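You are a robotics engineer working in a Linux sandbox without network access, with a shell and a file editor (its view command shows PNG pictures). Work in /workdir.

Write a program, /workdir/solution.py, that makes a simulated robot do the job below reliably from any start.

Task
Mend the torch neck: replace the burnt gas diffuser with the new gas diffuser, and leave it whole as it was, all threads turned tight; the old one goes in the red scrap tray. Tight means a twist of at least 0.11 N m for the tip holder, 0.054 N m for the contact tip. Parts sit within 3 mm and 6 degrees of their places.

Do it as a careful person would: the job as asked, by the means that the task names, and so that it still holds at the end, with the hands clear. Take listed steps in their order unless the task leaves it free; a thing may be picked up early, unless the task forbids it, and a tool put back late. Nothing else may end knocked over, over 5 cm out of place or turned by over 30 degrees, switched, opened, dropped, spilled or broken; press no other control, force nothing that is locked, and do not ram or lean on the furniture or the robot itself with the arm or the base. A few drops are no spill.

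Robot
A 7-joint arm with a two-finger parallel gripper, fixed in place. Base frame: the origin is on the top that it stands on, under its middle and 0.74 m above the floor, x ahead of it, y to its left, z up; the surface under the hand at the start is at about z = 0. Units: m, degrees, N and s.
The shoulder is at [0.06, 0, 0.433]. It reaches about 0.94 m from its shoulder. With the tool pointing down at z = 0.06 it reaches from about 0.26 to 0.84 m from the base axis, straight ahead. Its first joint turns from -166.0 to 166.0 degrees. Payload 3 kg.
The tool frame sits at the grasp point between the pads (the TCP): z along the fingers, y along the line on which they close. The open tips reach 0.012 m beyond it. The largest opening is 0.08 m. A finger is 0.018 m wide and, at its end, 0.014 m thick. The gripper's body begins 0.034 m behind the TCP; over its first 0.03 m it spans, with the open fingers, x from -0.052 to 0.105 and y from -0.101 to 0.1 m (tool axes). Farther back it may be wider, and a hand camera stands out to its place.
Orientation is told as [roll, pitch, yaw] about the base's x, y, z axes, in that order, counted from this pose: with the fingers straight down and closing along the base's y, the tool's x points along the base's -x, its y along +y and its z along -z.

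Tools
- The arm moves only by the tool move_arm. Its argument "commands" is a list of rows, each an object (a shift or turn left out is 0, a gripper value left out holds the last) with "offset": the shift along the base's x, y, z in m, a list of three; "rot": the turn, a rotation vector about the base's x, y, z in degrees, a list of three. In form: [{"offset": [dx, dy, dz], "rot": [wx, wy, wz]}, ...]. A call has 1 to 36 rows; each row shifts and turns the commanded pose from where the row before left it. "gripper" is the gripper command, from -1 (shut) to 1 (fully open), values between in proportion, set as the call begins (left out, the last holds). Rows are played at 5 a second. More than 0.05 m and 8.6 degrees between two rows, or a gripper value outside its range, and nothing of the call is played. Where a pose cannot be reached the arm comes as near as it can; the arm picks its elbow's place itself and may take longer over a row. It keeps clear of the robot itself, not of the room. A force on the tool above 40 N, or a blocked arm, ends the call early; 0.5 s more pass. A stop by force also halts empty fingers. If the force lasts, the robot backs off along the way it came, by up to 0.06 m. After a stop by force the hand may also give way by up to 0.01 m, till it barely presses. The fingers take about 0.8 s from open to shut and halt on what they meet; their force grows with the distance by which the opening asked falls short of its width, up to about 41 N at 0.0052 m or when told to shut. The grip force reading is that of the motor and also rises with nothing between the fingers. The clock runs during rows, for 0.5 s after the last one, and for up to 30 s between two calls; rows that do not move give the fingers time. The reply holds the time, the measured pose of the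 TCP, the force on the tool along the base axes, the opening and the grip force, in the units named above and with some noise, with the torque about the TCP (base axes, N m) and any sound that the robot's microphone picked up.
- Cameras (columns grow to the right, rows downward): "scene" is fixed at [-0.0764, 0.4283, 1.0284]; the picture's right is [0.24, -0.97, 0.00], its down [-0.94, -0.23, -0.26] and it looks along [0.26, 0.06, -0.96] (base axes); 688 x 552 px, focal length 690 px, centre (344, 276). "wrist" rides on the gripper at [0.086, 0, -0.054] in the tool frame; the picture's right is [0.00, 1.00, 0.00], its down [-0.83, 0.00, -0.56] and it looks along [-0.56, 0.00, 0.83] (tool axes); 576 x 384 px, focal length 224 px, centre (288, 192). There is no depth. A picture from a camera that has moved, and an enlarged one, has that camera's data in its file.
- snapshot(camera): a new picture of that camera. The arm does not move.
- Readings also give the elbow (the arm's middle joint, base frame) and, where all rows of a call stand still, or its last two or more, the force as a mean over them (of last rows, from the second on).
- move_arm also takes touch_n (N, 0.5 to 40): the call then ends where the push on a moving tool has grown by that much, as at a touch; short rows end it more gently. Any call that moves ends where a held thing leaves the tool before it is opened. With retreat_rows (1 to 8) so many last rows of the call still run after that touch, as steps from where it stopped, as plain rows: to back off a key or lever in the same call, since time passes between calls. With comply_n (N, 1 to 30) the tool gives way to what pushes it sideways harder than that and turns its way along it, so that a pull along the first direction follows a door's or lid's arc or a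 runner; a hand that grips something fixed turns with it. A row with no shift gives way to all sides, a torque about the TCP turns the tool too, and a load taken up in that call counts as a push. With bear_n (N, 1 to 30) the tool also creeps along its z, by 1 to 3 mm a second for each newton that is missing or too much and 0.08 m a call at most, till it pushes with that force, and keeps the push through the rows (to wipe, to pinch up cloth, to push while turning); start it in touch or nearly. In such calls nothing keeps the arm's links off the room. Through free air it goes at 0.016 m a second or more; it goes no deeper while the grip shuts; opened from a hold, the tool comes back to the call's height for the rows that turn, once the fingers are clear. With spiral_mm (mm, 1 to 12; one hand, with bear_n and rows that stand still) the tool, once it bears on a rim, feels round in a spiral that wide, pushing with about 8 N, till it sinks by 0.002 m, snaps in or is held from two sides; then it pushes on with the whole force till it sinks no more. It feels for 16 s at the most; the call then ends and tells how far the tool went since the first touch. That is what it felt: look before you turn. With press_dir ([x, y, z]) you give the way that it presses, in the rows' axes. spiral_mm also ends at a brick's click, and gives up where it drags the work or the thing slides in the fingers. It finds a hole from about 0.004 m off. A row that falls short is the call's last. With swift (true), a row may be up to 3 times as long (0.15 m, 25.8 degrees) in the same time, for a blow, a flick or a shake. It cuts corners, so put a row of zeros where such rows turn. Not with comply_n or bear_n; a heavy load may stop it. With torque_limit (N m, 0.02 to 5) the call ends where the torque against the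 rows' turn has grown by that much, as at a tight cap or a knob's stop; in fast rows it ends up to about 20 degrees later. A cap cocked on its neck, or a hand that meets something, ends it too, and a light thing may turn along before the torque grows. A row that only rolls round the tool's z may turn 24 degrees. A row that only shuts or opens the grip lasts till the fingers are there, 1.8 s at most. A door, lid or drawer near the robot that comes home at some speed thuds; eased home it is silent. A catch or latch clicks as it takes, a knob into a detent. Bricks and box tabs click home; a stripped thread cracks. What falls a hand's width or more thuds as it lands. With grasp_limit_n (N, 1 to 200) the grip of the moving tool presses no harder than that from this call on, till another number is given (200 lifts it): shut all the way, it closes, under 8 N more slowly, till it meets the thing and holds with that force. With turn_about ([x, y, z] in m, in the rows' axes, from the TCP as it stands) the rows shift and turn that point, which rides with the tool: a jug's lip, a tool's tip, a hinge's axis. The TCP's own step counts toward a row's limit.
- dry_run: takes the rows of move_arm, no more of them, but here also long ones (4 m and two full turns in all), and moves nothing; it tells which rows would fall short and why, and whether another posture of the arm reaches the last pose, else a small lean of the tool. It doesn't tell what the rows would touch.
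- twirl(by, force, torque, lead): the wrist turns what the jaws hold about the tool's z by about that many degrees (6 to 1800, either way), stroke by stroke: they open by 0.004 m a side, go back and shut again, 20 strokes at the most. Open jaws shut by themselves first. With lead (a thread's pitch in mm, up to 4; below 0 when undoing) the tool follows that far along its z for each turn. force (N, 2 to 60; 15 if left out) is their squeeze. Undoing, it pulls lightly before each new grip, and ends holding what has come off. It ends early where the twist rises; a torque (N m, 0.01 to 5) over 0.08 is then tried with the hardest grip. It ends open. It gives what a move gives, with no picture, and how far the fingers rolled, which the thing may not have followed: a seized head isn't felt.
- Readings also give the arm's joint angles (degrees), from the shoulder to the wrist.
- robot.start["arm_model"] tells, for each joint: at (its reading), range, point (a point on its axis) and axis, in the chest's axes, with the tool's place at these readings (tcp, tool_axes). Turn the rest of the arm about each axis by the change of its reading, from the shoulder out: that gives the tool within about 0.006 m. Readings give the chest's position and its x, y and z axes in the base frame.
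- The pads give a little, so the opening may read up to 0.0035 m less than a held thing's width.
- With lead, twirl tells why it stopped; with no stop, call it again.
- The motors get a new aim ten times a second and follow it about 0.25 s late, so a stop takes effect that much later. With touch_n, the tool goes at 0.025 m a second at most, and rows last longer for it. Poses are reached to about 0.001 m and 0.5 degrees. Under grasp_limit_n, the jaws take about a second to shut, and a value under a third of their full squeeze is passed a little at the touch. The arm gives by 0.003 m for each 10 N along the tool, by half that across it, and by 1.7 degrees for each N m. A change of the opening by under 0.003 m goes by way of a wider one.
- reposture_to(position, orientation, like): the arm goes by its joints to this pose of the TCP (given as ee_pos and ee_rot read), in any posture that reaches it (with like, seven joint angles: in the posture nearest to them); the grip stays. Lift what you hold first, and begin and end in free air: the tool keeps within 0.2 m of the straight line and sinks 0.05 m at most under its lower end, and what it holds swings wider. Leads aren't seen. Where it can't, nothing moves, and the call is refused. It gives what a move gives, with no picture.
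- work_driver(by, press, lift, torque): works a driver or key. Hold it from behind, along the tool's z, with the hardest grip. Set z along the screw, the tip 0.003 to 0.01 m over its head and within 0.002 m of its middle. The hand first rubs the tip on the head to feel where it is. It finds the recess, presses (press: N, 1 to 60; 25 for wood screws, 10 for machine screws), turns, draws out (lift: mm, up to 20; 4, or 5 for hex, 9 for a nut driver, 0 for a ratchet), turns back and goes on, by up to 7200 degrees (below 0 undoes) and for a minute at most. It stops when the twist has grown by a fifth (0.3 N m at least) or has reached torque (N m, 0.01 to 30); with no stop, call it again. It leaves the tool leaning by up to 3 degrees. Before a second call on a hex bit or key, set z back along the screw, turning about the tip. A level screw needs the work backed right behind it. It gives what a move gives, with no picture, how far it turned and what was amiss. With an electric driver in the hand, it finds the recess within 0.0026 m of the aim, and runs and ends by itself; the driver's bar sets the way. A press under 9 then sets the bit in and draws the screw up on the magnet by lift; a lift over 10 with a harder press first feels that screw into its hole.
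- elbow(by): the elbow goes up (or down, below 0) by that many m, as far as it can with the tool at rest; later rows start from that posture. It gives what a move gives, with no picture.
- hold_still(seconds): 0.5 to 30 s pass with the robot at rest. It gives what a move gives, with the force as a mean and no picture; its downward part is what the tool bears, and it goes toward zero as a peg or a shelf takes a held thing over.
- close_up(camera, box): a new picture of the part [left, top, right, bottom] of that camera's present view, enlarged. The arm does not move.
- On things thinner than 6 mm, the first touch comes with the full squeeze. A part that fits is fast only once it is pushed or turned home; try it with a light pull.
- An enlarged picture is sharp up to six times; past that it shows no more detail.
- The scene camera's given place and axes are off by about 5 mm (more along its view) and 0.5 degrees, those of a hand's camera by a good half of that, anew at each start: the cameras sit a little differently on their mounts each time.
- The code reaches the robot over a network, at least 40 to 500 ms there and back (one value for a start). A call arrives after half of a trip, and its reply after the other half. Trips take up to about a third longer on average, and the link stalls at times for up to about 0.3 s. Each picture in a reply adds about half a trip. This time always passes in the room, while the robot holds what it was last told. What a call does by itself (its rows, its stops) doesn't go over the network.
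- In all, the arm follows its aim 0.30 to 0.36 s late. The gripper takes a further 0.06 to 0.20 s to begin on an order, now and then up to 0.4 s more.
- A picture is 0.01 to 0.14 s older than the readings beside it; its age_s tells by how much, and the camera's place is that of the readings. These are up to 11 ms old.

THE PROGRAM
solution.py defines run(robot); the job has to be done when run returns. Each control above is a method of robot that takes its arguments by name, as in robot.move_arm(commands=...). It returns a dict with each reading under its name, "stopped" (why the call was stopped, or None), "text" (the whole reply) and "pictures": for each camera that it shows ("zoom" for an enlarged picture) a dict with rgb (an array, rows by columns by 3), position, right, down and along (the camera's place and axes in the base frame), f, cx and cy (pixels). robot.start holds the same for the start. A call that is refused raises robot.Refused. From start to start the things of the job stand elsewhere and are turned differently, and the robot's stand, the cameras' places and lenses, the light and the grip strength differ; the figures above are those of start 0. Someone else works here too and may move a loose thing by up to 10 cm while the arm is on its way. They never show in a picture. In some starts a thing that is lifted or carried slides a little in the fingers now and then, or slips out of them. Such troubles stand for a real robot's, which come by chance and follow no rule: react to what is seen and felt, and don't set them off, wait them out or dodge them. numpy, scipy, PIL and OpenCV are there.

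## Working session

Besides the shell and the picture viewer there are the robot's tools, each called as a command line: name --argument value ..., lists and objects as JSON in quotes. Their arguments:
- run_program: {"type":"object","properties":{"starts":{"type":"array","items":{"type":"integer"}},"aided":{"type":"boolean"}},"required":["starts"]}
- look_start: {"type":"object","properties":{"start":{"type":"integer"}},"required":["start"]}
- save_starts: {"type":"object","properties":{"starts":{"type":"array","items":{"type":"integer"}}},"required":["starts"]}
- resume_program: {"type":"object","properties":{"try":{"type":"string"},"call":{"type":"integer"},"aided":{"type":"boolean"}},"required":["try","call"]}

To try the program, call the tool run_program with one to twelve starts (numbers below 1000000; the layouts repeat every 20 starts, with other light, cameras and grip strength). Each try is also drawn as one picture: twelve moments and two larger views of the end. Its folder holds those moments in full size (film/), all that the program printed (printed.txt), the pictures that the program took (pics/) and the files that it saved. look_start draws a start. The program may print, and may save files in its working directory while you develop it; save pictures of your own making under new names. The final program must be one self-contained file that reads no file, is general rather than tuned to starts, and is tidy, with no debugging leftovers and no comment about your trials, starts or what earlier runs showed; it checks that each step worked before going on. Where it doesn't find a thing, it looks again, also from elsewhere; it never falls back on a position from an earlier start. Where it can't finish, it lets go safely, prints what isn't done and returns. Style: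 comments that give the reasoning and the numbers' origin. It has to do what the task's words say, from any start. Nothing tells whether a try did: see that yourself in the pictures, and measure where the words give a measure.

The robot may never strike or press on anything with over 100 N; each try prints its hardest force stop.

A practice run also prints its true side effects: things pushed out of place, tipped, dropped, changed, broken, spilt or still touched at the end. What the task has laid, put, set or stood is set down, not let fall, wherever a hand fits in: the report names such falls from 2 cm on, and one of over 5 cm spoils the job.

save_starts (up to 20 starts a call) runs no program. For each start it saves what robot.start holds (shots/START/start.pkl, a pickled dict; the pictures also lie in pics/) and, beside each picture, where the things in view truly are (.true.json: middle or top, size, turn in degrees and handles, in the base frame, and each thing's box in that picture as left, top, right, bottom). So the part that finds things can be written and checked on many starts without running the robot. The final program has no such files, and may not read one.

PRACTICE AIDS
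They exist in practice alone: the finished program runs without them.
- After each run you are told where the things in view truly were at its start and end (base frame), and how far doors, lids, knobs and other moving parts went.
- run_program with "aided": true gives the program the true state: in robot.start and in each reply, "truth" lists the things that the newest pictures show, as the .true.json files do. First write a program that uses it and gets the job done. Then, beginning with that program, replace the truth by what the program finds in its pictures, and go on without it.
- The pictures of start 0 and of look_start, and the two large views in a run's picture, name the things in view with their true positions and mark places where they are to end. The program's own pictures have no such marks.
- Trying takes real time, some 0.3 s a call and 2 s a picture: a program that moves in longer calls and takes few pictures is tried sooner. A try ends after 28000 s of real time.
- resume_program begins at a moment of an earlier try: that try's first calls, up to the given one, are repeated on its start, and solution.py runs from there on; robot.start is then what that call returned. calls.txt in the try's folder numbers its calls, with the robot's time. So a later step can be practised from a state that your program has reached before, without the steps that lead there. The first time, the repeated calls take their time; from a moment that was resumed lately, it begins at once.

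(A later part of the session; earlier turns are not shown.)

```bash
cd /workdir; cat work/src/f_job.py | head -420
```

```text
# ---------------------------------------------------------------- the job

# The holder's thread: 1.25 mm a turn, four turns deep. A stroke is whole sixths of a turn, to meet the flats again.
PITCH, THREAD_DEPTH, STROKE = 0.00125, 0.005, 240.0
# Twice the six strokes that it takes.
MOST_STROKES = 12
# After a stop by torque the wrist springs back 3 degrees and takes the thread along; the pads take up 2 more.
SPRING_BACK = 5.0
# Room between jaw and part when open.
JAW_PLAY = 0.006
# The contact tip's width, and the TCP's height over the holder's foot at which the pads meet only the tip.
TIP_WIDTH, TIP_GRIP = 0.0115, 0.042
# A shove this long takes a part from the torch's neck to beyond its plate.
SHOVE = 0.07


def crowding(pose, width, solids, play=JAW_PLAY):
    """A cost for what the fingers, open for that width or shut on it, and the hand lack of a comfortable clearance;
    None if they would touch or the arm could not lift from there."""
    fingers = min(finger_gap(pose, opening, solids) for opening in {width, width + 2 * play})
    if fingers < 0.0005 or overreach(pose) or overreach(pose.moved(LIFT * UP)):
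        return None
    hand = hand_gap(pose, solids)
    return 3000 * (max(0.012 - hand, 0) + 2 * max(0.005 - fingers, 0)) if hand > 0.003 else None


def standing_lean(part, hold):
    """The lean nearest to upright at which hand and camera clear the bench, if the part then stays up."""
    for tilt in range(0, part.steady + 1, 5):
        pitch = hold.lean - tilt * np.sign(hold.lean)
        heights = Pose(None, 0.0, pitch).axes[2]
        if (HAND @ heights).min() - (part.points(hold) @ heights).min() > 0.005 and abs(pitch) < 80:
            return pitch
    return None


class Mender(Workplace):
    """Handles the parts. While one is in the hand, it is held, and hold tells how."""

    def __init__(self, robot):
        super().__init__(robot)
        self.tries = 0

    # ---- gripping and letting go

    def open_for(self, width):
        self.arm.open(width + 2 * JAW_PLAY)

    def grip(self, part):
        """Shuts the jaws on the part. The pads' give and the holder's corners make the width vary by 0.0025 m;
        a lying part may be caught where it is thinner."""
        arm = self.arm
        arm.shut()
        part.known = False
        if not (part.width - 0.003 if stands(part) else EMPTY) < arm.width < part.span(arm.axes) + 0.003:
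            raise Trouble(f'the jaws did not get the {part.name}')
        self.held, self.hold, arm.holding = part, part.hold_in(arm.p, arm.axes), True
        self.searched[part] = 0

    def release(self):
        arm, part = self.arm, self.held
        part.rests(self.held_foot(), arm.axes @ self.hold.axis)
        self.held = self.hold = None
        self.open_for(part.width)

    def check_hold(self):
        """Looks at the held part. A slide of under 0.006 m is taken up by feeling for the touch; after a longer
        one, or a swing that the part would not right by itself, the way has to be planned anew."""
        arm, part, before = self.arm, self.held, self.hold
        picture = Picture(self.robot.snapshot(camera='wrist')['pictures']['wrist'], arm.axes @ self.camera_error)
        seen = part.fit_held(picture, arm.p, arm.axes, before)
        hold = Hold((seen.foot - arm.p) @ arm.axes * [1, 0, 1], seen.axis @ arm.axes)
        slide = abs(hold.foot @ hold.axis - before.foot @ before.axis)
        if seen.score > GOOD_MATCH and (slide > 0.006 or abs(hold.lean - before.lean) > part.steady + 3):
            self.hold = hold
            raise Trouble(f'the {part.name} has slid in the fingers')

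    def holding_pose(self, foot, yaw):
        """The downward pose that puts the held part's foot there."""
        pose = Pose(foot, yaw)
        return pose.moved(-pose.axes @ self.hold.foot)

    def held_foot(self):
        return self.arm.p + self.arm.axes @ self.hold.foot

    # ---- taking parts from the bench

    def tip_heights(self, part):
        """How low the fingertips may go: to 0.0015 m over the part's floor, or over a higher one beside it if they
        then still reach down to a lying part's axis, or 0.006 m below a standing part's top."""
        middle = part.middle(part)
        floor, highest = self.floor(middle), part.foot[2] + part.height - 0.006 if stands(part) else middle[2]
        return 0.0015 + np.array([floor] + [height for height in FLOORS.values() if floor < height < highest - 0.001])

    def grip_poses(self, part, turned, heights):
        """Places for the hand, turned like that, with their costs."""
        tips = (finger_points(part.span(turned.axes) + 2 * JAW_PLAY) @ turned.axes[2]).min()
        grips = (part.grip,) if stands(part) else part.lying_grips
        asides = (0, -0.003, 0.003) if stands(part) or part.short else (0,)
        for height, along, aside in product(heights, grips, asides):
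            point = part.foot + along * part.axis + aside * heading(turned.yaw)
            pose = turned._replace(p=at_height(point, max(point[2], height - tips)))
            yield 1000 * (abs(aside) + 3 * (height - heights[0])) + AWKWARD * (along != grips[0]), pose

    def lead_in(self, part, pose):
        """The pose from which the part is looked at before that grasp."""
        return pose.backed(VIEW_GAP + max(part.height - part.grip, 0) * stands(part))

    def grasp_cost(self, part, pose, solids):
        """A standing part is best gripped upright; a lying one with a lean towards its top end, so that the opposite
        lean stands it up, and failing that anyhow, to be laid down in the open."""
        if stands(part):
            cost = AWKWARD * bool(pose.pitch or pose.roll) + abs(pose.pitch) / 2
        else:
            lean = standing_lean(part, part.hold_in(pose.p, pose.axes))
            cost = CLUMSY + abs(pose.pitch) / 2 if lean is None else abs(lean) / 2
        blind = not in_view(part.middle(part), self.lead_in(part, pose).p + pose.axes @ self.camera, solids)
        return cost + 60 * abs(part.axis @ pose.axes[:, 1]) + DOUBTFUL * blind + self.turning_cost(pose.yaw)

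    def grasps(self, part, orientations):
        """Options for gripping the part: the best one for each of these orientations."""
        solids, itself, heights, options = self.solids(part), [Solid(part.points(part))], self.tip_heights(part), []
        for turned in orientations:
            found = []
            for cost, pose in self.grip_poses(part, turned, heights):
                crowded = crowding(pose, part.span(pose.axes), solids)
                if crowded is not None and hand_gap(pose, itself) > 0.002:
                    found.append((cost + crowded + self.grasp_cost(part, pose, solids), pose))
                    if not crowded:
                        break
            options += sorted(found, key=cost_of)[:1]
        return options

    def all_grasps(self, part):
        """A part may be gripped with a lean if it is far off or hemmed in. The jaws turn it square as they shut, so
        they may be rolled a little to a short standing one, and askew to a lying one."""
        leans = [(pitch, 0) for pitch in range(-30, 51, 10 if stands(part) else 5)]
        yaws = yaws_like(self.square_yaw(part), part.foot, 10)
        if stands(part):
            leans += [(0, roll) for roll in (10, -10, 15, -15) if part.short]
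        else:
            skews = abs(wrap(2 * (yaws - bearing(part.axis)))) / 2
            yaws = [*yaws_like(bearing(part.axis), part.foot, 180), *yaws[skews < (20 if part.short else 35)]]
        return self.grasps(part, [Pose(None, yaw, *lean) for yaw, lean in product(yaws, leans)])

    def take_from_bench(self, part, grasps):
        """Looks at the part from just above, since it may have been moved meanwhile, and grips it if it is there."""
        arm, foot, axis = self.arm, part.foot, part.axis
        self.open_for(part.width)
        pose = self.approach(grasps, partial(self.lead_in, part))
        self.look_closely(part)
        if part.short and part.axis @ axis < 0:
            # Ring and diffuser look the same from both ends.
            part.foot, part.axis = part.foot + part.height * part.axis, -part.axis
        if not part.known or part.axis @ axis < 0.9 or np.linalg.norm(part.foot - foot) > 0.015:
            part.known = False
            raise Trouble(f'the {part.name} is not where it was')
        turn = 0.0 if stands(part) else wrap(bearing(part.axis) - bearing(axis))
        poses = cheapest(self.grasps(part, [pose._replace(yaw=pose.yaw + turn)]))
        if not poses:
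            raise Trouble(f'the {part.name} needs another grip')
        self.open_for(part.span(poses[0].axes))
        arm.go(self.lead_in(part, poses[0]).backed(-0.01))
        if arm.go(poses[0], step=0.004, rest=1, touch_n=5) and np.linalg.norm(arm.p - poses[0].p) > 0.003:
            raise Trouble(f'the fingers met something beside the {part.name}')
        self.grip(part)
        arm.go(arm.aim.backed(LIFT), step=0.01)
        self.tries = 0

    def shoving_poses(self, part, side, way):
        """Options for setting the shut fingertips down 0.004 m behind the part, with a flat face towards that side,
        such that they can go that way."""
        solids, itself, options = self.solids(part), [Solid(part.points(part))], []
        middle = part.middle(part)
        behind = middle + (((part.points(part) - middle) @ heading(side)).min() - 0.018) * heading(side)
        for yaw, pitch, aside, height in product(yaws_like(side, middle, 90), range(-30, 51, 10), (0, -0.006, 0.006),
                                                 self.tip_heights(part)):
            pose = Pose(behind + aside * heading(side + 90), yaw, pitch).backed(FINGER_REACH)
            pose = pose.at_height(height - (finger_points(0.0) @ pose.axes[2]).min())
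            costs = list(takewhile(lambda cost: cost is not None,
                                   (crowding(pose.moved(step * way / 4), 0.0, solids, 0.0) for step in range(5))))
            if len(costs) == 5 and min(hand_gap(pose, itself), finger_gap(pose, 0.0, itself)) > 0.002 \
                    and not self.mishaps_at(pose):
                options.append((max(costs) + 1000 * (height + abs(aside)) + self.turning_cost(yaw), pose))
        return options

    def shove(self, part):
        """Pushes a hemmed-in part towards the open bench; tells whether there was room for that. By their friction
        the fingers can take it along 30 degrees aslant, as off a wall."""
        arm, solids, goals = self.arm, self.solids(part), self.parking_places()[:60]
        low = self.under(part.middle(part)) + 0.003 * UP
        sides = self.square_yaw(part) + np.arange(0, 360, 30)
        if not stands(part) and not part.short:
            sides = [*sides[::3], *bearing(part.axis) + np.arange(0, 360, 90)]
        pushes = [(side, length * heading(side + slant))
                  for side, slant, length in product(sides, (0, 30, -30), (SHOVE, SHOVE / 2))]
        for side, way in sorted(pushes, key=lambda push: np.linalg.norm(goals - low - push[1], axis=1).min()):
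            options = in_view(low, low + way, solids) and self.shoving_poses(part, side, way)
            if options:
                break
        else:
            return False
        arm.open(0.0)
        pose = self.approach(options, partial(self.lead_in, part))
        self.shunned.append(pose)
        part.known = False
        if not arm.go(pose, step=0.004, rest=1, touch_n=5):
            arm.go(pose.moved(way), step=0.004, rest=1, touch_n=8)
        arm.go(arm.aim.backed(LIFT), step=0.01)
        self.open_for(part.width)
        return True

    # ---- setting parts down

    def settings(self, place, pitches, cost):
        """Options for setting the held part down with its middle over that place; the first pitch is the best."""
        part, solids, options = self.held, self.solids(), []
        lowest = np.vstack([self.load, finger_points(part.width)])
        for yaw, pitch in product(yaws_like(self.arm.aim.yaw, place, 20), pitches):
            pose = Pose(self.under(place), yaw, pitch)
            pose = pose.moved(-at_height(pose.axes @ part.middle(self.hold), (lowest @ pose.axes[2]).min()))
            crowded = crowding(pose.moved(0.001 * UP), part.width, solids)
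            if crowded is not None:
                options.append((cost + crowded + self.turning_cost(yaw) + abs(pitch - pitches[0]) / 2, pose))
        return options

    def feel_down(self, pose):
        """Feels down at 0.01 m/s, which overshoots a touch by about 10 N; tells whether it came near that pose."""
        return self.arm.go(pose.moved(-0.012 * UP), step=0.002, touch_n=3) and self.arm.p[2] - pose.p[2] < 0.012

    def lower(self, pose):
        """Sets the held part down, and sees where it is."""
        arm, part = self.arm, self.held
        if not self.feel_down(pose):
            raise Trouble(f'the {part.name} did not touch down where it should')
        self.release()
        arm.go(arm.aim.at_height(part.points(part)[:, 2].max() + VIEW_GAP), step=0.02, rest=1)
        if not self.look_closely(part):
            self.search(part)

    def parking_places(self):
        """Bare bench near the torch and in easy reach, best first: 0.05 m from everything for the fingers, 0.12 m
        from anything tall for the palm, and 0.15 m from wherever the palm has to come down later."""
        places = patch(self.torch, 0.4, 0.02)
        places = np.column_stack([places, np.zeros(len(places))])
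        around = places[:, None] + np.array([0.05 * heading(angle) for angle in range(0, 360, 45)])
        bare = np.max([picture.at(picture.colours['bench'], around) for picture, _ in self.overviews], axis=0)
        span = np.linalg.norm((places - SHOULDER)[:, :2], axis=1)
        places = places[(bare.min(axis=1) > 0.5) & (span > 0.36) & (span < 0.66)]
        solids = self.solids() + PEDESTAL
        room = [solid.distance(places + 0.003 * UP) - 0.05 for solid in solids]
        room += [solid.distance(places + 0.05 * UP) - 0.12 for solid in solids if solid.high[2] > 0.04]
        room += [np.linalg.norm(places[:, :2] - other[:2], axis=1) - 0.15
                 for other in [self.places[TRAY]] + [part.foot for part in self.parts if part.known]]
        cost = np.linalg.norm(places - self.torch, axis=1) - 5 * np.minimum(np.min(room, axis=0), 0)
        return places[np.argsort(cost)]

    def carry_to_parking(self):
        """Goes over a parking place and gives the pose that stands the held part there; if the grip does not allow
        that, the one that lays it down, top end to the robot."""
        part, hold, options = self.held, self.hold, []
        lean = standing_lean(part, hold)
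        pitches = (hold.lean - 90 * np.sign(hold.lean)) * np.array([1, 0.7, 0.4]) if lean is None else [lean]
        for rank, place in enumerate(self.parking_places()[:60:12]):
            options += [(cost + 30 * (pose.axes @ hold.axis) @ unit(place), pose)
                        for cost, pose in self.settings(place, pitches, 3 * rank)]
        pose = self.approach(options, lambda pose: pose.moved(LIFT * UP))
        self.check_hold()
        return pose

    def park(self):
        part = self.held
        self.lower(self.carry_to_parking())
        return self.on_bench(part)

    def find_tray(self):
        """Looks for the tray from where the hand is, and else from above; under the hand, half of it is hidden."""
        last = self.places[TRAY]
        for picture, _ in chain([(self.snap(), None)], self.overviews_round(at_height(last, 0.0))):
            pose, score = TRAY.find([picture], last, 0.2)
            if score > 0.2:
                return pose
        raise Failure('the scrap tray is not to be seen')

    def tray_settings(self):
        """Options for setting the held part down in the tray: in its middle, or off it or leaning if that is far."""
        tray, options = self.places[TRAY], []
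        lean = self.hold.lean if abs(self.hold.lean) < 45 else self.arm.aim.pitch
        for offset in box((0, -0.03, 0.03), (0, -0.015, 0.015), (0,)):
            options += self.settings(placed(offset, tray, tray[2]), lean + np.array([0, 12, -12, 24]),
                                     200 * np.linalg.norm(offset))
        return options

    def scrap(self):
        """Sets the held part down in the tray, after a look from 0.11 m at where the tray is now."""
        self.approach(self.tray_settings(), lambda pose: pose.moved(0.11 * UP))
        self.places[TRAY] = self.find_tray()
        self.lower(self.approach(self.tray_settings(), lambda pose: pose.moved(LIFT * UP)))
        return self.in_tray(self.burnt)

    # ---- work on the torch

    def clear_height(self):
        """The height of what is on the torch."""
        return max([STEM_TOP] + [part.foot[2] + part.height for part in self.parts if self.on_torch(part)])

    def first_yaw(self, yaw):
        """The lowest yaw over the torch that is whole sixths of a turn from this one."""
        return yaws_like(yaw, self.torch, 60)[0]

    def regrip(self, yaw):
        """Opens, rolls to that yaw and grips the holder again."""
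        arm, holder = self.arm, self.holder
        self.release()
        holder.rests(at_height(self.torch, holder.foot[2]))
        pose = Pose(holder.foot + holder.grip * UP, arm.aim.yaw)
        arm.play([pose] + line(pose, pose._replace(yaw=yaw), turn=24))
        self.grip(holder)

    def screw(self, degrees, pace, press=0.0, **options):
        """Turns the holder about the torch's axis by pace degrees a row, following its thread; tells whether a
        twist stopped it. After a jolt, the next stroke carries on."""
        arm, foot = self.arm, at_height(self.torch, self.held_foot()[2] - press)
        turns = np.linspace(0, degrees, int(np.ceil(abs(degrees) / pace)) + 1)
        poses = [self.holding_pose(foot + turn / 360 * PITCH * UP, arm.aim.yaw + turn) for turn in turns]
        try:
            return arm.play(poses, **options)
        except Jolt:
            return False

    def unscrew(self):
        """Undoes stroke by stroke, until the holder follows a lift of 0.003 m (about 10 N while it is still fast)."""
        arm = self.arm
        first = self.first_yaw(arm.aim.yaw)
        for _ in range(MOST_STROKES):
            self.screw(first + STROKE - arm.aim.yaw, 24)
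            height = self.held_foot()[2]
            if height > self.holder.seat + THREAD_DEPTH - 0.001:
                arm.shift(0.003, rest=1)
                if self.held_foot()[2] - height > 0.0018:
                    return
                arm.shift(-0.003)
            self.regrip(first)
        raise Trouble('the tip holder does not come off')

    def take_from_torch(self, part):
        arm = self.arm
        # The holder has two flats square to a yaw of 30 degrees from the torch's plate.
        yaws = [self.first_yaw(self.places[TORCH][2] + 30)] if part is self.holder else \
            yaws_like(arm.aim.yaw, self.torch, 30)
        self.open_for(part.width)
        pose = self.approach([(self.turning_cost(yaw), Pose(part.foot + part.grip * UP, yaw)) for yaw in yaws],
                             lambda pose: pose.at_height(self.clear_height() + FINGER_REACH + CLEARANCE))
        if arm.go(pose, step=0.005, rest=1, touch_n=8):
            part.known = False
            raise Trouble(f'the fingers met something over the {part.name}')
        if part.short:
            # What lies beneath is just as wide: fingers that reach too low would take it along.
            arm.make_up_height()
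        self.grip(part)
        if part is self.holder:
            self.unscrew()
        arm.give_way()
        # Slowly at first: the nozzle's push fit lets go at about 10 N.
        arm.shift(0.012, step=0.002)
        arm.shift(self.clear_height() + LIFT - self.held_foot()[2], step=0.01)

    def thread_on(self, depth, yaws, push=0):
        """Lowers the held part over the stem until its foot is at that height; a push fit gets its push. Where the
        part meets a rim on the way, it feels round for the opening. The lowest rim is 0.006 m over the seat, so a
        part that goes no deeper and is under 0.0045 m short has only slid in the fingers."""
        arm, part, clear = self.arm, self.held, self.clear_height() + LIFT
        pose = self.approach([(self.turning_cost(yaw), self.holding_pose(at_height(self.torch, depth), yaw))
                              for yaw in yaws], lambda pose: pose.moved((clear - depth) * UP))
        self.check_hold()
        for _ in range(4):
            if not arm.go(arm.aim.at_height(pose.p[2] - 0.01), step=0.002, touch_n=6):
                break
            if push and arm.p[2] - pose.p[2] < 0.012:
                arm.go(arm.aim.at_height(pose.p[2] - 0.01), step=0.001, touch_n=push)
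            short = arm.p[2] - pose.p[2]
            if short < 0.0025 or 'snap' in arm.reply['text']:
                return
            arm.play([arm.aim] * 5, bear_n=8, spiral_mm=4)
            if np.linalg.norm((arm.p - pose.p)[:2]) > 0.005:
                break
            if arm.p[2] - pose.p[2] > short - 0.001:
                if short < 0.0045:
                    return
                break
        arm.go(arm.aim.at_height(pose.p[2] + clear - depth), step=0.004)
        raise Trouble(f'the {part.name} does not go on')

    def leave_on_torch(self):
        """Lets go, and tells whether the part is seen on its seat. The pictures tell a height on the torch to
        0.002 m; what is not home is 0.005 m or more too high."""
        part = self.held
        self.release()
        self.arm.go(self.arm.aim.at_height(self.clear_height() + FINGER_REACH + CLEARANCE), step=0.01)
        self.search(part)
        return self.on_torch(part) and abs(part.foot[2] - part.seat) < 0.003

    def slip_on(self):
        """Puts the held part on its seat; the nozzle snaps home at about 10 N."""
        self.thread_on(self.held.seat, yaws_like(self.arm.aim.yaw, self.torch, 30), 16 * (self.held is self.nozzle))
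        return self.leave_on_torch()

    def screw_on(self):
        """Runs the holder in until it seats, and tightens it beyond the 0.11 N m asked for: the torque's noise is
        0.02 N m, and the pads slip at about 0.25 N m."""
        highest = bearing(self.torch - SHOULDER) + YAW_RANGE[1]
        self.thread_on(self.holder.seat + THREAD_DEPTH, highest - np.array([10, 35, 60]))
        start = self.arm.aim.yaw
        for stroke in range(MOST_STROKES):
            # The thread takes under a press, and the seat is six strokes in. A stop comes 0.3 s late: slow down for it.
            if stroke < 5:
                self.screw(-STROKE, 24, press=0.0015 * (stroke == 0))
            elif self.screw(-STROKE, 8, torque_limit=0.06):
                break
            self.regrip(start)
```

```bash
cd /workdir; cat work/src/f_job.py | tail -n +421
```

```text
        else:
            raise Trouble('the tip holder does not seat')
        tight = False
        for limit in (0.13, 0.18):
            self.regrip(self.first_yaw(self.arm.aim.yaw) + 120)
            tight |= self.screw(-50, 2, torque_limit=limit)
        self.screw(-SPRING_BACK, 2)
        return self.leave_on_torch() and tight

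    def tighten_tip(self):
        """Turns the contact tip on until it holds against twice the 0.054 N m asked for; tells whether it did."""
        arm = self.arm
        self.open_for(TIP_WIDTH)
        point = at_height(self.torch, self.holder.seat + TIP_GRIP)
        pose = self.approach([(abs(turn - 90), Pose(point, bearing(self.torch) + turn)) for turn in (90, 45, 0)],
                             lambda pose: pose.moved(0.04 * UP))
        arm.go(pose, step=0.005, rest=1, touch_n=8)
        arm.shut()
        if abs(arm.width - TIP_WIDTH) > 0.0025:
            raise Trouble('the jaws did not get the contact tip')
        tight = arm.go(pose._replace(yaw=pose.yaw - 70), turn=2, torque_limit=0.11)
        arm.go(arm.aim._replace(yaw=arm.aim.yaw - SPRING_BACK), turn=2)
        self.open_for(TIP_WIDTH)
        arm.shift(0.04, step=0.01)
        return tight

    # ---- the whole

    def take(self, part):
        """Takes the part from wherever it is, once everything that is still needed is accounted for."""
        for other in (part, self.nozzle, self.holder, self.ring, self.new):
            if not other.known:
                self.search(other)
        if self.on_torch(part):
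            self.take_from_torch(part)
            return
        self.tries += 1
        grasps = self.all_grasps(part)
        # Where there is no grasp, or three in a row have failed, the part has to be moved first.
        if (not grasps or self.tries % 4 == 0) and self.shove(part):
            return
        if not grasps:
            part.known = False
            raise Trouble(f'there is no way to grip the {part.name}')
        self.take_from_bench(part, grasps)

    def bring(self, part, put):
        """One round of taking a part and putting it; tells whether it was then seen in its place. A part goes on
        the torch only if it is freshly gripped and upright; otherwise the next round parks it first."""
        to_torch = put in (self.slip_on, self.screw_on)
        if self.held and (to_torch or self.held is not part):
            self.park()
        if not self.held:
            self.take(part)
        return self.held is part and not (to_torch and abs(self.hold.lean) > 3) and put()

    def get_clear(self):
        """Backs off after a trouble, with the part unless it has left the fingers or is on the torch's stem."""
        arm, part = self.arm, self.held
        on_stem = part and self.over_torch(self.held_foot()) and self.held_foot()[2] < self.clear_height()
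        if part and (on_stem or not arm.holding):
            self.release()
            part.known = False
            # A fallen part rolls for a while.
            self.robot.hold_still(seconds=3)
        elif not part:
            arm.open(arm.opening)
        path = line(arm.aim, within_reach(arm.aim.moved(LIFT * UP) if self.held else arm.aim.backed(0.06)), 0.01)
        if arm.p[2] < 0.25 and arm.can_play(path):
            arm.play(path)

    def persist(self, step):
        """Repeats a step until it tells that it is done, getting clear after each trouble. A trouble that has come
        five times is not chance."""
        troubles, troubled = Counter(), False
        for _ in range(20):
            try:
                if troubled:
                    self.get_clear()
                troubled = False
                if step():
                    return
            except (Trouble, self.robot.Refused) as trouble:
                troubles[str(trouble)] += 1
                if troubles[str(trouble)] == 5:
                    raise Failure(trouble) from trouble
                print(f'Trying again: {trouble}.')
                self.shunned.append(self.goal)
                troubled = True
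        raise Failure('it went wrong time and again')

    def withdraw(self):
        """Sets down what is still in the hand and takes the hand up, clear of everything."""
        if self.held:
            self.feel_down(self.carry_to_parking())
            self.release()
        self.rise()
        return True

    def steps(self):
        return [('survey the bench', self.survey),
                ('find the new diffuser', partial(self.search, self.new)),
                ('take the nozzle off', partial(self.bring, self.nozzle, self.park)),
                ('unscrew the tip holder', partial(self.bring, self.holder, self.park)),
                ('take the spatter ring off', partial(self.bring, self.ring, self.park)),
                ('scrap the burnt diffuser', partial(self.bring, self.burnt, self.scrap)),
                ('put the new diffuser on', partial(self.bring, self.new, self.slip_on)),
                ('put the spatter ring on', partial(self.bring, self.ring, self.slip_on)),
                ('screw the tip holder tight', partial(self.bring, self.holder, self.screw_on)),
                ('tighten the contact tip', self.tighten_tip),
                ('push the nozzle on', partial(self.bring, self.nozzle, self.slip_on))]

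    def mend(self):
        """Does the steps in their order, and gives the names of those that are not done."""
        undone, steps = [], self.steps()
        for number, (name, step) in enumerate(steps):
            try:
                self.persist(step)
            except Failure as failure:
                print(f'Cannot {name}: {failure}.')
                # The torch can be mended without the burnt diffuser, once that is off; every other step is needed.
                if 'scrap' not in name or self.on_torch(self.burnt):
                    return undone + [name for name, _ in steps[number:]]
                undone.append(name)
        return undone


def run(robot):
    mender = Mender(robot)
    undone = mender.mend()
    try:
        mender.persist(mender.withdraw)
    except Failure:
        undone.append('take the hand clear')
    print(f'Not done: {"; ".join(undone)}.' if undone else 'The torch is mended and the burnt diffuser is scrapped.')
```

```bash
cd /workdir; cat work/src/d_room.py; cat work/src/e_look.py
```

```text
# ---------------------------------------------------------------- keeping clear

class Solid:
    """A convex obstacle."""

    def __init__(self, corners):
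        self.planes = np.unique(ConvexHull(corners).equations.round(6), axis=0)
        self.low, self.high = corners.min(axis=0), corners.max(axis=0)

    def distance(self, points):
        """Distance outside the solid; at its edges it comes out somewhat too small, which is the safe side."""
        return (self.planes[:, :3] @ points.T + self.planes[:, 3:]).max(axis=0)


def placed(corners, origin, yaw):
    return corners @ spin(yaw).T + at_height(origin, 0.0)


# The robot's pedestal with its foot and its post, as measured in the scene pictures.
PEDESTAL = [Solid(box((-0.18, 0.155), (-0.135, 0.225), (0.0, 0.1))),
            Solid(box((-0.1, 0.14), (-0.1, 0.1), (0.1, 0.5))),
            Solid(box((-0.2, -0.12), (0.14, 0.22), (0.1, 1.2)))]


def grid(xs, ys, zs, step=0.014):
    """Points that fill a box."""
    return box(*(np.linspace(a, b, int(np.ceil(abs(b - a) / step)) + 1) for a, b in (xs, ys, zs)))


def shell(xs, ys, zs, step=0.009):
    """Points on the front (+z) and the sides of a box, too close for the torch's stem to pass between."""
    points = grid(xs, ys, zs, step)
    return points[(points == points.max(axis=0)).any(axis=1) | (points == points.min(axis=0))[:, :2].any(axis=1)]


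# The hand in tool axes, as measured in the scene camera's pictures: palm, the box beside it, the camera, its stalk,
# the handle over the palm and the round wrist. All reach far back, to cover the way in along the fingers too.
HAND = np.vstack([shell((-0.022, 0.022), (-0.102, 0.102), (-0.034, -0.13)),
                  shell((-0.054, -0.022), (-0.017, 0.017), (-0.046, -0.13)),
                  shell((0.074, 0.11), (-0.014, 0.014), (-0.052, -0.14)),
                  shell((0.022, 0.074), (-0.006, 0.006), (-0.07, -0.14)),
                  shell((-0.038, 0.038), (-0.088, -0.025), (-0.113, -0.18)),
                  [0.046 * heading(angle) - back * UP for angle in range(0, 360, 12)
                   for back in np.arange(0.11, 0.25, 0.012)]])


@lru_cache(maxsize=64)
def finger_points(opening):
    """The fingers in tool axes: 0.018 m wide, 0.014 m thick at their ends and twice that at the palm."""
    inner = opening / 2
    finger = np.vstack([grid((-0.009, 0.009), (inner, inner + 0.014), (FINGER_REACH, -0.008), 0.009),
                        grid((-0.011, 0.011), (inner + 0.004, inner + 0.022), (-0.02, -0.02), 0.009),
                        grid((-0.011, 0.011), (inner + 0.008, inner + 0.028), (-0.03, -0.03), 0.009)])
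    return np.vstack([finger, finger * [1, -1, 1]])


# Wrist and forearm, with z along the forearm and y along the hinge: 0.06 m thick about both axes, with a bulge to
# 0.135 m on the left.
FOREARM_SHELL = shell((-0.06, 0.06), (-0.06, 0.135), (0.06, -0.22), 0.014)


def forearm_points(pose):
    wrist, forearm, hinge = wrist_frame(pose)
    return wrist + FOREARM_SHELL @ [cross(hinge, forearm), hinge, forearm]


def gap(points, solids):
    """The least distance of the points from the solids; more than 0.04 m is of no interest."""
    points = np.asfortranarray(points)
    low, high = points.min(axis=0) - 0.04, points.max(axis=0) + 0.04
    return min([0.04] + [solid.distance(points).min() for solid in solids
                         if all(solid.low < high) and all(solid.high > low)])


def in_view(point, eye, solids):
    """Whether no solid is at the point or hides it from the eye."""
    return gap(np.linspace(point, eye, 100), solids + PEDESTAL) > 0


def hand_gap(pose, solids):
    """The least distance of palm, camera and forearm from the bench and the solids."""
    hand, forearm = HAND @ pose.axes.T + pose.p, forearm_points(pose)
    return min(hand[:, 2].min(), forearm[:, 2].min(), gap(hand, solids + PEDESTAL), gap(forearm, solids))


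def finger_gap(pose, opening, solids):
    return gap(finger_points(opening) @ pose.axes.T + pose.p, solids + PEDESTAL)


# Paths keep this clear of everything. A long part can slide down by 0.03 m before its end leaves the pads, so a
# load is lifted by the sum of both before it travels.
CLEARANCE, SLIDE = 0.015, 0.03
LIFT = CLEARANCE + SLIDE


def route(arm, goal, solids, load):
    """Up, across and down to the goal, at the lowest height where hand and load (points in tool axes) stay clear.
    Up and down, and across only if there is no other way, it will do that they stay as clear as at the path's ends."""
    def clearance(pose):
        carried = load @ pose.axes.T
        ends = pose.p + np.vstack([finger_points(arm.width) @ pose.axes.T, carried, carried - SLIDE * UP])
        return min(hand_gap(pose, solids), ends[:, 2].min(), gap(ends, solids + PEDESTAL))

    # A load travels at 0.1 m/s, half the usual speed, so that it would not roll far if it fell.
    start, step = arm.aim, 0.02 if len(load) else 0.04
    up, down = (min(CLEARANCE, clearance(end)) for end in (start, goal))
    for across in sorted({CLEARANCE, min(up, down)}, reverse=True):
        for height in np.arange(min(start.p[2], goal.p[2]), 0.5, 0.02):
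            high = [end.at_height(max(height, end.p[2])) for end in (start, goal)]
            legs = [(start, high[0], up), (*high, across), (high[1], goal, down)]
            if all(clearance(within_reach(pose)) > least - 0.001 for a, b, least in legs for pose in line(a, b, 0.02)):
                # The arm follows 0.3 s late: a row of rest keeps it from cutting a corner.
                poses = [within_reach(pose) for a, b, _ in legs for pose in line(a, b, step) + [b]]
                path = [start]
                for pose in poses[:-2] + [goal]:
                    path += line(path[-1], pose, 0.048, 8.2)
                return path[1:]
    return None


# ---------------------------------------------------------------- knowing what is where

# The hand's camera looks 34 degrees off the fingers: with that lean it looks straight down.
CAMERA_LEAN = 34.0
# From 0.44 m it takes in 1.1 by 0.7 m of bench, and the fingers pass 0.12 m over the leaflet.
OVERVIEW_HEIGHT = 0.44
# With a part's top this far beyond the TCP, all of it shows above the fingers.
VIEW_GAP = 0.045
# Enlarged, a part matches by 0.5 (shiny, and lying on what it mirrors) to 0.8, and clutter by under 0.4.
GOOD_MATCH, SURE_MATCH = 0.45, 0.65
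# Twelve overviews show all the bench in reach twice over. If some more have led to no grip, the part is gone.
MOST_OVERVIEWS = 16
# The burnt diffuser's grey level is under 95, the new one's over 130 even in the shade.
PALE = 112
# The heights of the level faces that a part may rest on.
FLOORS = {TRAY: 0.004, TORCH: 0.008, RACK: 0.014}
# Costs rank the hand's poses, about one for a degree of lean or skew. These are for a grip after which the part has
# to be set down and taken anew, for a pose that is blind or has led to trouble, and for a grip that cannot stand
# the part up.
AWKWARD, DOUBTFUL, CLUMSY = 20, 50, 100


class Workplace:
    """The robot's knowledge of the bench, and its ways of looking and of getting about."""

    def __init__(self, robot):
        self.robot, self.arm = robot, Arm(robot)
        self.parts = self.nozzle, self.holder, self.ring, self.burnt, self.new = torch_parts()
        self.held = self.hold = None
        self.places = {}
        self.overviews, self.searched = [], Counter()
        self.goal, self.shunned = self.arm.aim, []
        self.camera = (np.array(robot.start['pictures']['wrist']['position']) - self.arm.p) @ self.arm.axes
        self.camera_error = np.zeros(3)

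    @property
    def torch(self):
        return at_height(self.places[TORCH], 0.0)

    @property
    def load(self):
        """The held part's points in tool axes."""
        return self.held.points(self.hold) if self.held else np.zeros((0, 3))

    def covers(self, fixture, places):
        """Which of these places lie on the fixture's level face."""
        if fixture not in self.places:
            return np.zeros(np.shape(places)[:-1], bool)
        pose = self.places[fixture]
        local = (places[..., :2] - pose[:2]) @ spin(pose[2])[:2, :2] - fixture.middle[:2]
        return (abs(local) < fixture.half_sizes).all(axis=-1)

    def floor(self, places):
        """The height on which a part at these places rests: bench, rack, torch plate or the tray's floor."""
        return np.max([height * self.covers(fixture, places) for fixture, height in FLOORS.items()], axis=0)

    def under(self, point):
        return at_height(point, self.floor(point))

    def over_torch(self, point, within=0.02):
        return np.linalg.norm((point - self.torch)[:2]) < within and point[2] > 0.07

    def on_torch(self, part):
        return part.known and self.over_torch(part.foot)

    def in_tray(self, part):
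        return self.covers(TRAY, part.middle(part))

    def on_bench(self, part):
        return part.known and not self.on_torch(part) and not self.in_tray(part)

    def square_yaw(self, part):
        """The yaw of the big thing nearest to the part: beside that, a hand that is square to it fits best."""
        nearest = min(self.places, key=lambda fixture: gap(part.points(part), fixture.solids(self.places[fixture])))
        return self.places[nearest][2]

    def solids(self, without=None):
        solids = [solid for fixture, pose in self.places.items() for solid in fixture.solids(pose)]
        return solids + [Solid(part.points(part)) for part in self.parts if part.known and part is not without]

    # ---- getting about

    def go_to_first(self, poses, lead_in=lambda pose: pose):
        """Goes to the lead-in of the first of these poses that room and joints allow; gives that pose, or None."""
        arm, solids = self.arm, self.solids()
        arm.raise_elbow()
        for pose in poses:
            path = route(arm, lead_in(pose), solids, self.load)
            if path and arm.can_play(path + line(path[-1], pose)):
                self.goal = pose
                arm.arrive(path)
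                return pose
        return None

    def rise(self):
        """Goes straight up; or, if a joint's stop is in the way, upright, turning and outwards."""
        top = self.arm.aim.at_height(max(self.arm.p[2], OVERVIEW_HEIGHT))
        others = [Pose(top.p + out * heading(bearing(top.p)), top.yaw + turn)
                  for out, turn in product((0, 0.1, -0.1), (0, 60, -60))]
        if not self.go_to_first(map(within_reach, [top] + others)):
            raise Trouble('the hand cannot get up')

    def straighten(self, point):
        """Brings the hand high up on the way to that point, with the elbow upright. Where the forearm is hooked
        behind the robot's post, the joints find a way only by a place close to the shoulder and off to one side."""
        arm = self.arm
        goal = within_reach(Pose(0.4 * heading(bearing(point)) + OVERVIEW_HEIGHT * UP, bearing(point)))
        self.rise()
        now = bearing(arm.p - SHOULDER)
        for swing in (40, -40, 70, -70):
            if arm.reposture(goal):
                return
            arm.reposture(Pose(at_height(SHOULDER + 0.265 * heading(now + swing), 0.6), goal.yaw))
        arm.reposture(goal)

    def approach(self, options, lead_in=lambda pose: pose):
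        """Of the options (cost, pose), takes the cheapest that the arm can get to, and goes as far as its lead-in.
        If the joints allow none from here, the arm first straightens its posture, high over the bench; with no
        load to risk up there, it does so whenever it is twisted."""
        poses = cheapest([(cost + DOUBTFUL * self.mishaps_at(pose), pose) for cost, pose in options])[:60]
        pose = self.go_to_first(poses, lead_in) if self.held or not self.arm.twisted else None
        if poses and not pose:
            self.straighten(poses[0].p)
            pose = self.go_to_first(poses, lead_in)
        if not pose:
            raise Trouble('the hand cannot get there')
        return pose

    def mishaps_at(self, pose):
        return sum(pose.resembles(old) for old in self.shunned)

    def turning_cost(self, yaw):
        return abs(yaw - self.arm.aim.yaw) / 50

    # ---- taking pictures

    def hand_picture(self, data):
        """A picture of the hand's camera, in which the empty fingers and the palm are masked."""
        arm = self.arm
        fingers = finger_points(arm.width)
        hand = [fingers[fingers[:, 1] > 0], fingers[fingers[:, 1] < 0], box((-0.05, 0.02), (-0.1, 0.1), (-0.04,))]
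        return Picture(data, arm.axes @ self.camera_error, [points @ arm.axes.T + arm.p for points in hand])

    def snap(self):
        return self.hand_picture(self.robot.snapshot(camera='wrist')['pictures']['wrist'])

    def enlarge(self, wide, point, reach):
        """The surroundings of a point in the present view, enlarged; past six times there is no more detail."""
        half = np.clip(reach * wide.focal / np.linalg.norm(point - wide.eye), wide.size[1] / 12, wide.size[1] / 2 - 1)
        middle = np.clip(wide.pixels(point), half, wide.size - half)
        corners = [int(value) for value in (*(middle - half), *(middle + half))]
        return self.hand_picture(self.robot.close_up(camera='wrist', box=corners)['pictures']['zoom'])

    def overview(self, point, turn=0.0):
        """A picture straight down on that point, or from as near as the arm's reach and the wall allow, with the
        hand turned by about so much from its present yaw."""
        options, solids = [], self.solids()
        for yaw, share in product(yaws_like(0, point, 15), (1.0, 0.75, 0.5)):
            wanted = Pose(at_height(point, OVERVIEW_HEIGHT), yaw, CAMERA_LEAN)
            wanted = wanted.moved(-wanted.axes @ self.camera)
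            pose = within_reach(wanted.moved((share - 1) * at_height(point - self.arm.p, 0)))
            miss = abs(abs(wrap(yaw - self.arm.aim.yaw)) - turn) / 50 + 20 * np.linalg.norm(pose.p - wanted.p)
            if hand_gap(pose, solids) > 0.03:
                options.append((miss + self.turning_cost(yaw) / 10, pose))
        self.approach(options)
        return self.snap()

    def overviews_round(self, middle):
        """Overviews with their places: over that point both ways round, as the fingers hide a part of each picture,
        and then from its four sides."""
        sides = [(middle + 0.2 * heading(bearing(middle) + angle), 0) for angle in (180, 0, 90, 270)]
        for point, turn in [(middle, 0), (middle, 150)] + sides:
            yield self.overview(point, turn), point

    # ---- the survey

    def find_torch(self):
        """The scene camera gives a first guess unless the arm is in its way; the hand's camera has to confirm it."""
        ahead = bearing(self.arm.p)
        for turn in (0, 0, -45, 45, -90, 90):
            scene = Picture(self.robot.snapshot(camera='scene')['pictures']['scene'])
            guess, score = TORCH.find([scene], np.zeros(3), 0.9)
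            point = at_height(guess, 0) if score > 0.3 and turn == 0 else 0.35 * heading(ahead + turn)
            self.straighten(point)
            pose, score = TORCH.find([self.overview(point)], point, 0.6)
            if score > 0.4:
                return pose
        raise Failure('the torch is not to be seen')

    def survey(self):
        """Finds torch, tray, rack and leaflet. Seen whole, each scores over 0.4 a picture; look-alikes under 0.15."""
        self.overviews, self.camera_error = [], np.zeros(3)
        self.places[TORCH] = self.find_torch()
        for picture, _ in self.overviews_round(self.torch):
            self.overviews.append((picture, self.arm.axes))
            for fixture in (TORCH, TRAY, RACK, LEAFLET) if len(self.overviews) > 1 else ():
                pose, score = fixture.find([picture for picture, _ in self.overviews], self.torch, 0.6)
                if score > 0.3:
                    self.places[fixture] = pose
            if len(self.places) == 4 and len(self.overviews) > 1:
                break
        if TRAY not in self.places:
            raise Failure('the scrap tray is not to be seen')
        self.nozzle.rests(at_height(self.torch, self.nozzle.seat))
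        self.calibrate()
        for part in self.parts[:4]:
            part.rests(at_height(self.torch, part.seat))
        self.new.foot = self.torch
        return True

    def calibrate(self):
        """Looks at the nozzle from three sides. The camera's error turns with the hand and the torch does not,
        which tells both; the nozzle's size in the pictures tells the error in height."""
        nozzle, looks = self.nozzle, []
        for turn in (-45, 45, 135, 0, 90, 180):
            self.approach([(0, Pose(nozzle.foot + (nozzle.height + VIEW_GAP) * UP, bearing(self.torch) + turn))])
            picture = self.enlarge(self.snap(), nozzle.foot + 0.065 * UP, 0.05)
            seen = nozzle.fit_freely(picture, nozzle.fit_resting(picture, nozzle.foot, 0.02, level(nozzle.seat)).foot)
            if seen.score > GOOD_MATCH:
                looks.append((picture, self.arm.axes, seen.foot))
            if len(looks) == 3:
                break
        else:
            raise Trouble('the nozzle is not to be seen on the torch')
        height = np.mean([foot[2] for _, _, foot in looks])
        feet = np.array([nozzle.fit_resting(picture, foot, 0.003, level(height)).foot for picture, _, foot in looks])
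        system = np.vstack([np.hstack([np.eye(3)[:, :2], -axes]) for _, axes, _ in looks])
        answer = np.linalg.lstsq(system, (feet - nozzle.seat * UP).ravel(), rcond=None)[0]
        self.camera_error = answer[2:]
        for picture, axes in self.overviews:
            picture.eye += axes @ self.camera_error
        for fixture, pose in self.places.items():
            self.places[fixture], _ = fixture.refine([picture for picture, _ in self.overviews], [pose])
        self.places[TORCH][:2] = answer[:2]

    # ---- looking for parts

    def look_at_torch(self, part):
        """Sees whether that part is on the torch, and how high; a second look is from another side."""
        top = max(STEM_TOP, part.seat + part.height)
        for turn in (0, 90):
            self.approach([(abs(abs(yaw - self.arm.aim.yaw) - turn), Pose(at_height(self.torch, top + VIEW_GAP), yaw))
                           for yaw in yaws_like(self.arm.aim.yaw, self.torch, 30)])
            middle = at_height(self.torch, part.seat + part.height * 0.65)
            # Up and down the stem, and 0.0015 m to either side for the camera's error.
            tries = box(np.linspace(-0.0015, 0.0015, 7), np.arange(part.seat - 0.02, top, 0.0002))
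            feet = self.torch + tries @ [self.arm.axes[:, 1], UP]
            scores = part.match(self.enlarge(self.snap(), middle, 0.03 + part.height / 4), feet, UP, 2.0)
            foot = at_height(self.torch, feet[scores.argmax(), 2])
            # The stem hides some of the outline. Lower than its seat, the outline has only found the part beneath.
            if scores.max() > 0.4 and foot[2] > part.seat - 0.003:
                part.rests(foot)
                return True
        part.known = False
        return False

    def doubts(self, part, wide, picture, seen):
        """Counts the reasons to doubt a sighting. The rack's labels and the big things' edges look like lying parts,
        but the brass holder is tan and the others have no such colour all over. Ring and diffuser are alike but for
        their height, and the two diffusers but for their shade."""
        lying, middle = not stands(seen), part.middle(seen)
        twin = (self.new if part is self.ring else self.ring).fit_resting(picture, middle, 0.005, self.floor, lying)
        shares = part.colour_shares(wide, seen)
        off_colour = shares['tan'] < 0.4 if part is self.holder else sum(shares.values()) > 0.9
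        return sum([lying and (off_colour or self.covers(RACK, middle)),
                    part.short and twin.score > seen.score + 0.03,
                    part is (self.burnt if part.brightness(picture, seen) > PALE else self.new)])

    def recognise(self, part, wide, places):
        """Enlarges these places in turn until the part is seen for sure, and gives the best sighting. One doubt
        takes a sure sighting down to a good one."""
        sightings, solids = [], self.solids(part)
        for place in places:
            picture = self.enlarge(wide, place + part.height / 2 * UP, 0.027 + part.height / 2)
            for lying in (False, True):
                seen = part.fit_resting(picture, place, 0.012 + lying * part.height / 10, self.floor, lying)
                if lying and not part.short and gap(part.points(seen), solids) < 0.01:
                    # It may lean on what is beside it. That freedom alone gains up to 0.04.
                    leaning = part.fit_leaning(picture, seen, self.floor)
                    seen = best_of([seen, leaning._replace(score=leaning.score - 0.04)])
                if seen.score > GOOD_MATCH and in_view(part.middle(seen), picture.eye, solids):
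                    doubts = self.doubts(part, wide, picture, seen)
                    sightings.append(seen._replace(score=seen.score - doubts * (SURE_MATCH - GOOD_MATCH)))
            if best_of(sightings).score > SURE_MATCH:
                break
        return best_of(sightings)

    def likely_places(self, part, wide, middle):
        """The likeliest places in a wide picture, on the bench and what lies flat on it: three each for the part
        standing and lying, within 0.2 m of the middle, on the rack and beyond, so that clutter crowds nothing out."""
        places, solids = patch(middle, 0.5, 0.003), self.solids(part)
        ground = wide.at(wide.near('bench', 12), np.column_stack([places, np.zeros(len(places))]))
        places = places[(ground > 0.5) | (self.floor(places) > 0)]
        near, racked = np.linalg.norm(places - middle[:2], axis=1) < 0.2, self.covers(RACK, places)
        for lying, some in product((False, True), (near & ~racked, racked, ~near & ~racked)):
            yield from islice((place for place in part.suspects(wide, places[some], self.floor, lying)
                               if in_view(place + part.radius * UP, wide.eye, solids)), 3)

    def look_closely(self, part):
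        """Looks, from where the hand is, at where the part should be; tells whether it is seen there."""
        seen = self.recognise(part, self.snap(), [self.under(part.middle(part))])
        part.known = False
        if seen.score > GOOD_MATCH:
            part.rests(seen.foot, seen.axis)
        return part.known

    def follow_loose_things(self, picture):
        """Tray and leaflet may have been moved; one picture that shows them well tells their places to 0.003 m."""
        for fixture in {TRAY, LEAFLET} & set(self.places):
            pose, score = fixture.find([picture], self.places[fixture], 0.2)
            if score > 0.3:
                self.places[fixture] = pose

    def search(self, part):
        """Looks for a part on the torch, if it may have fallen there, then from above its last place and above the
        torch. The more pictures have shown nothing better, the weaker a sighting will do."""
        last, sightings = part.foot, []
        for middle in (last, self.torch):
            # The hand travels up to 0.15 m before a slip stops it.
            if self.over_torch(last, 0.15) and self.look_at_torch(part):
                return True
            for number, (wide, point) in enumerate(self.overviews_round(at_height(middle, 0.0))):
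                self.searched[part] += 1
                if self.searched[part] > MOST_OVERVIEWS:
                    raise Failure(f'the {part.name} is not to be got back')
                self.follow_loose_things(wide)
                sightings.append(self.recognise(part, wide, self.likely_places(part, wide, point)))
                seen = best_of(sightings)
                if seen.score > max(SURE_MATCH - 0.07 * number, GOOD_MATCH):
                    part.rests(seen.foot, seen.axis)
                    return True
        raise Failure(f'the {part.name} is not to be seen')
```

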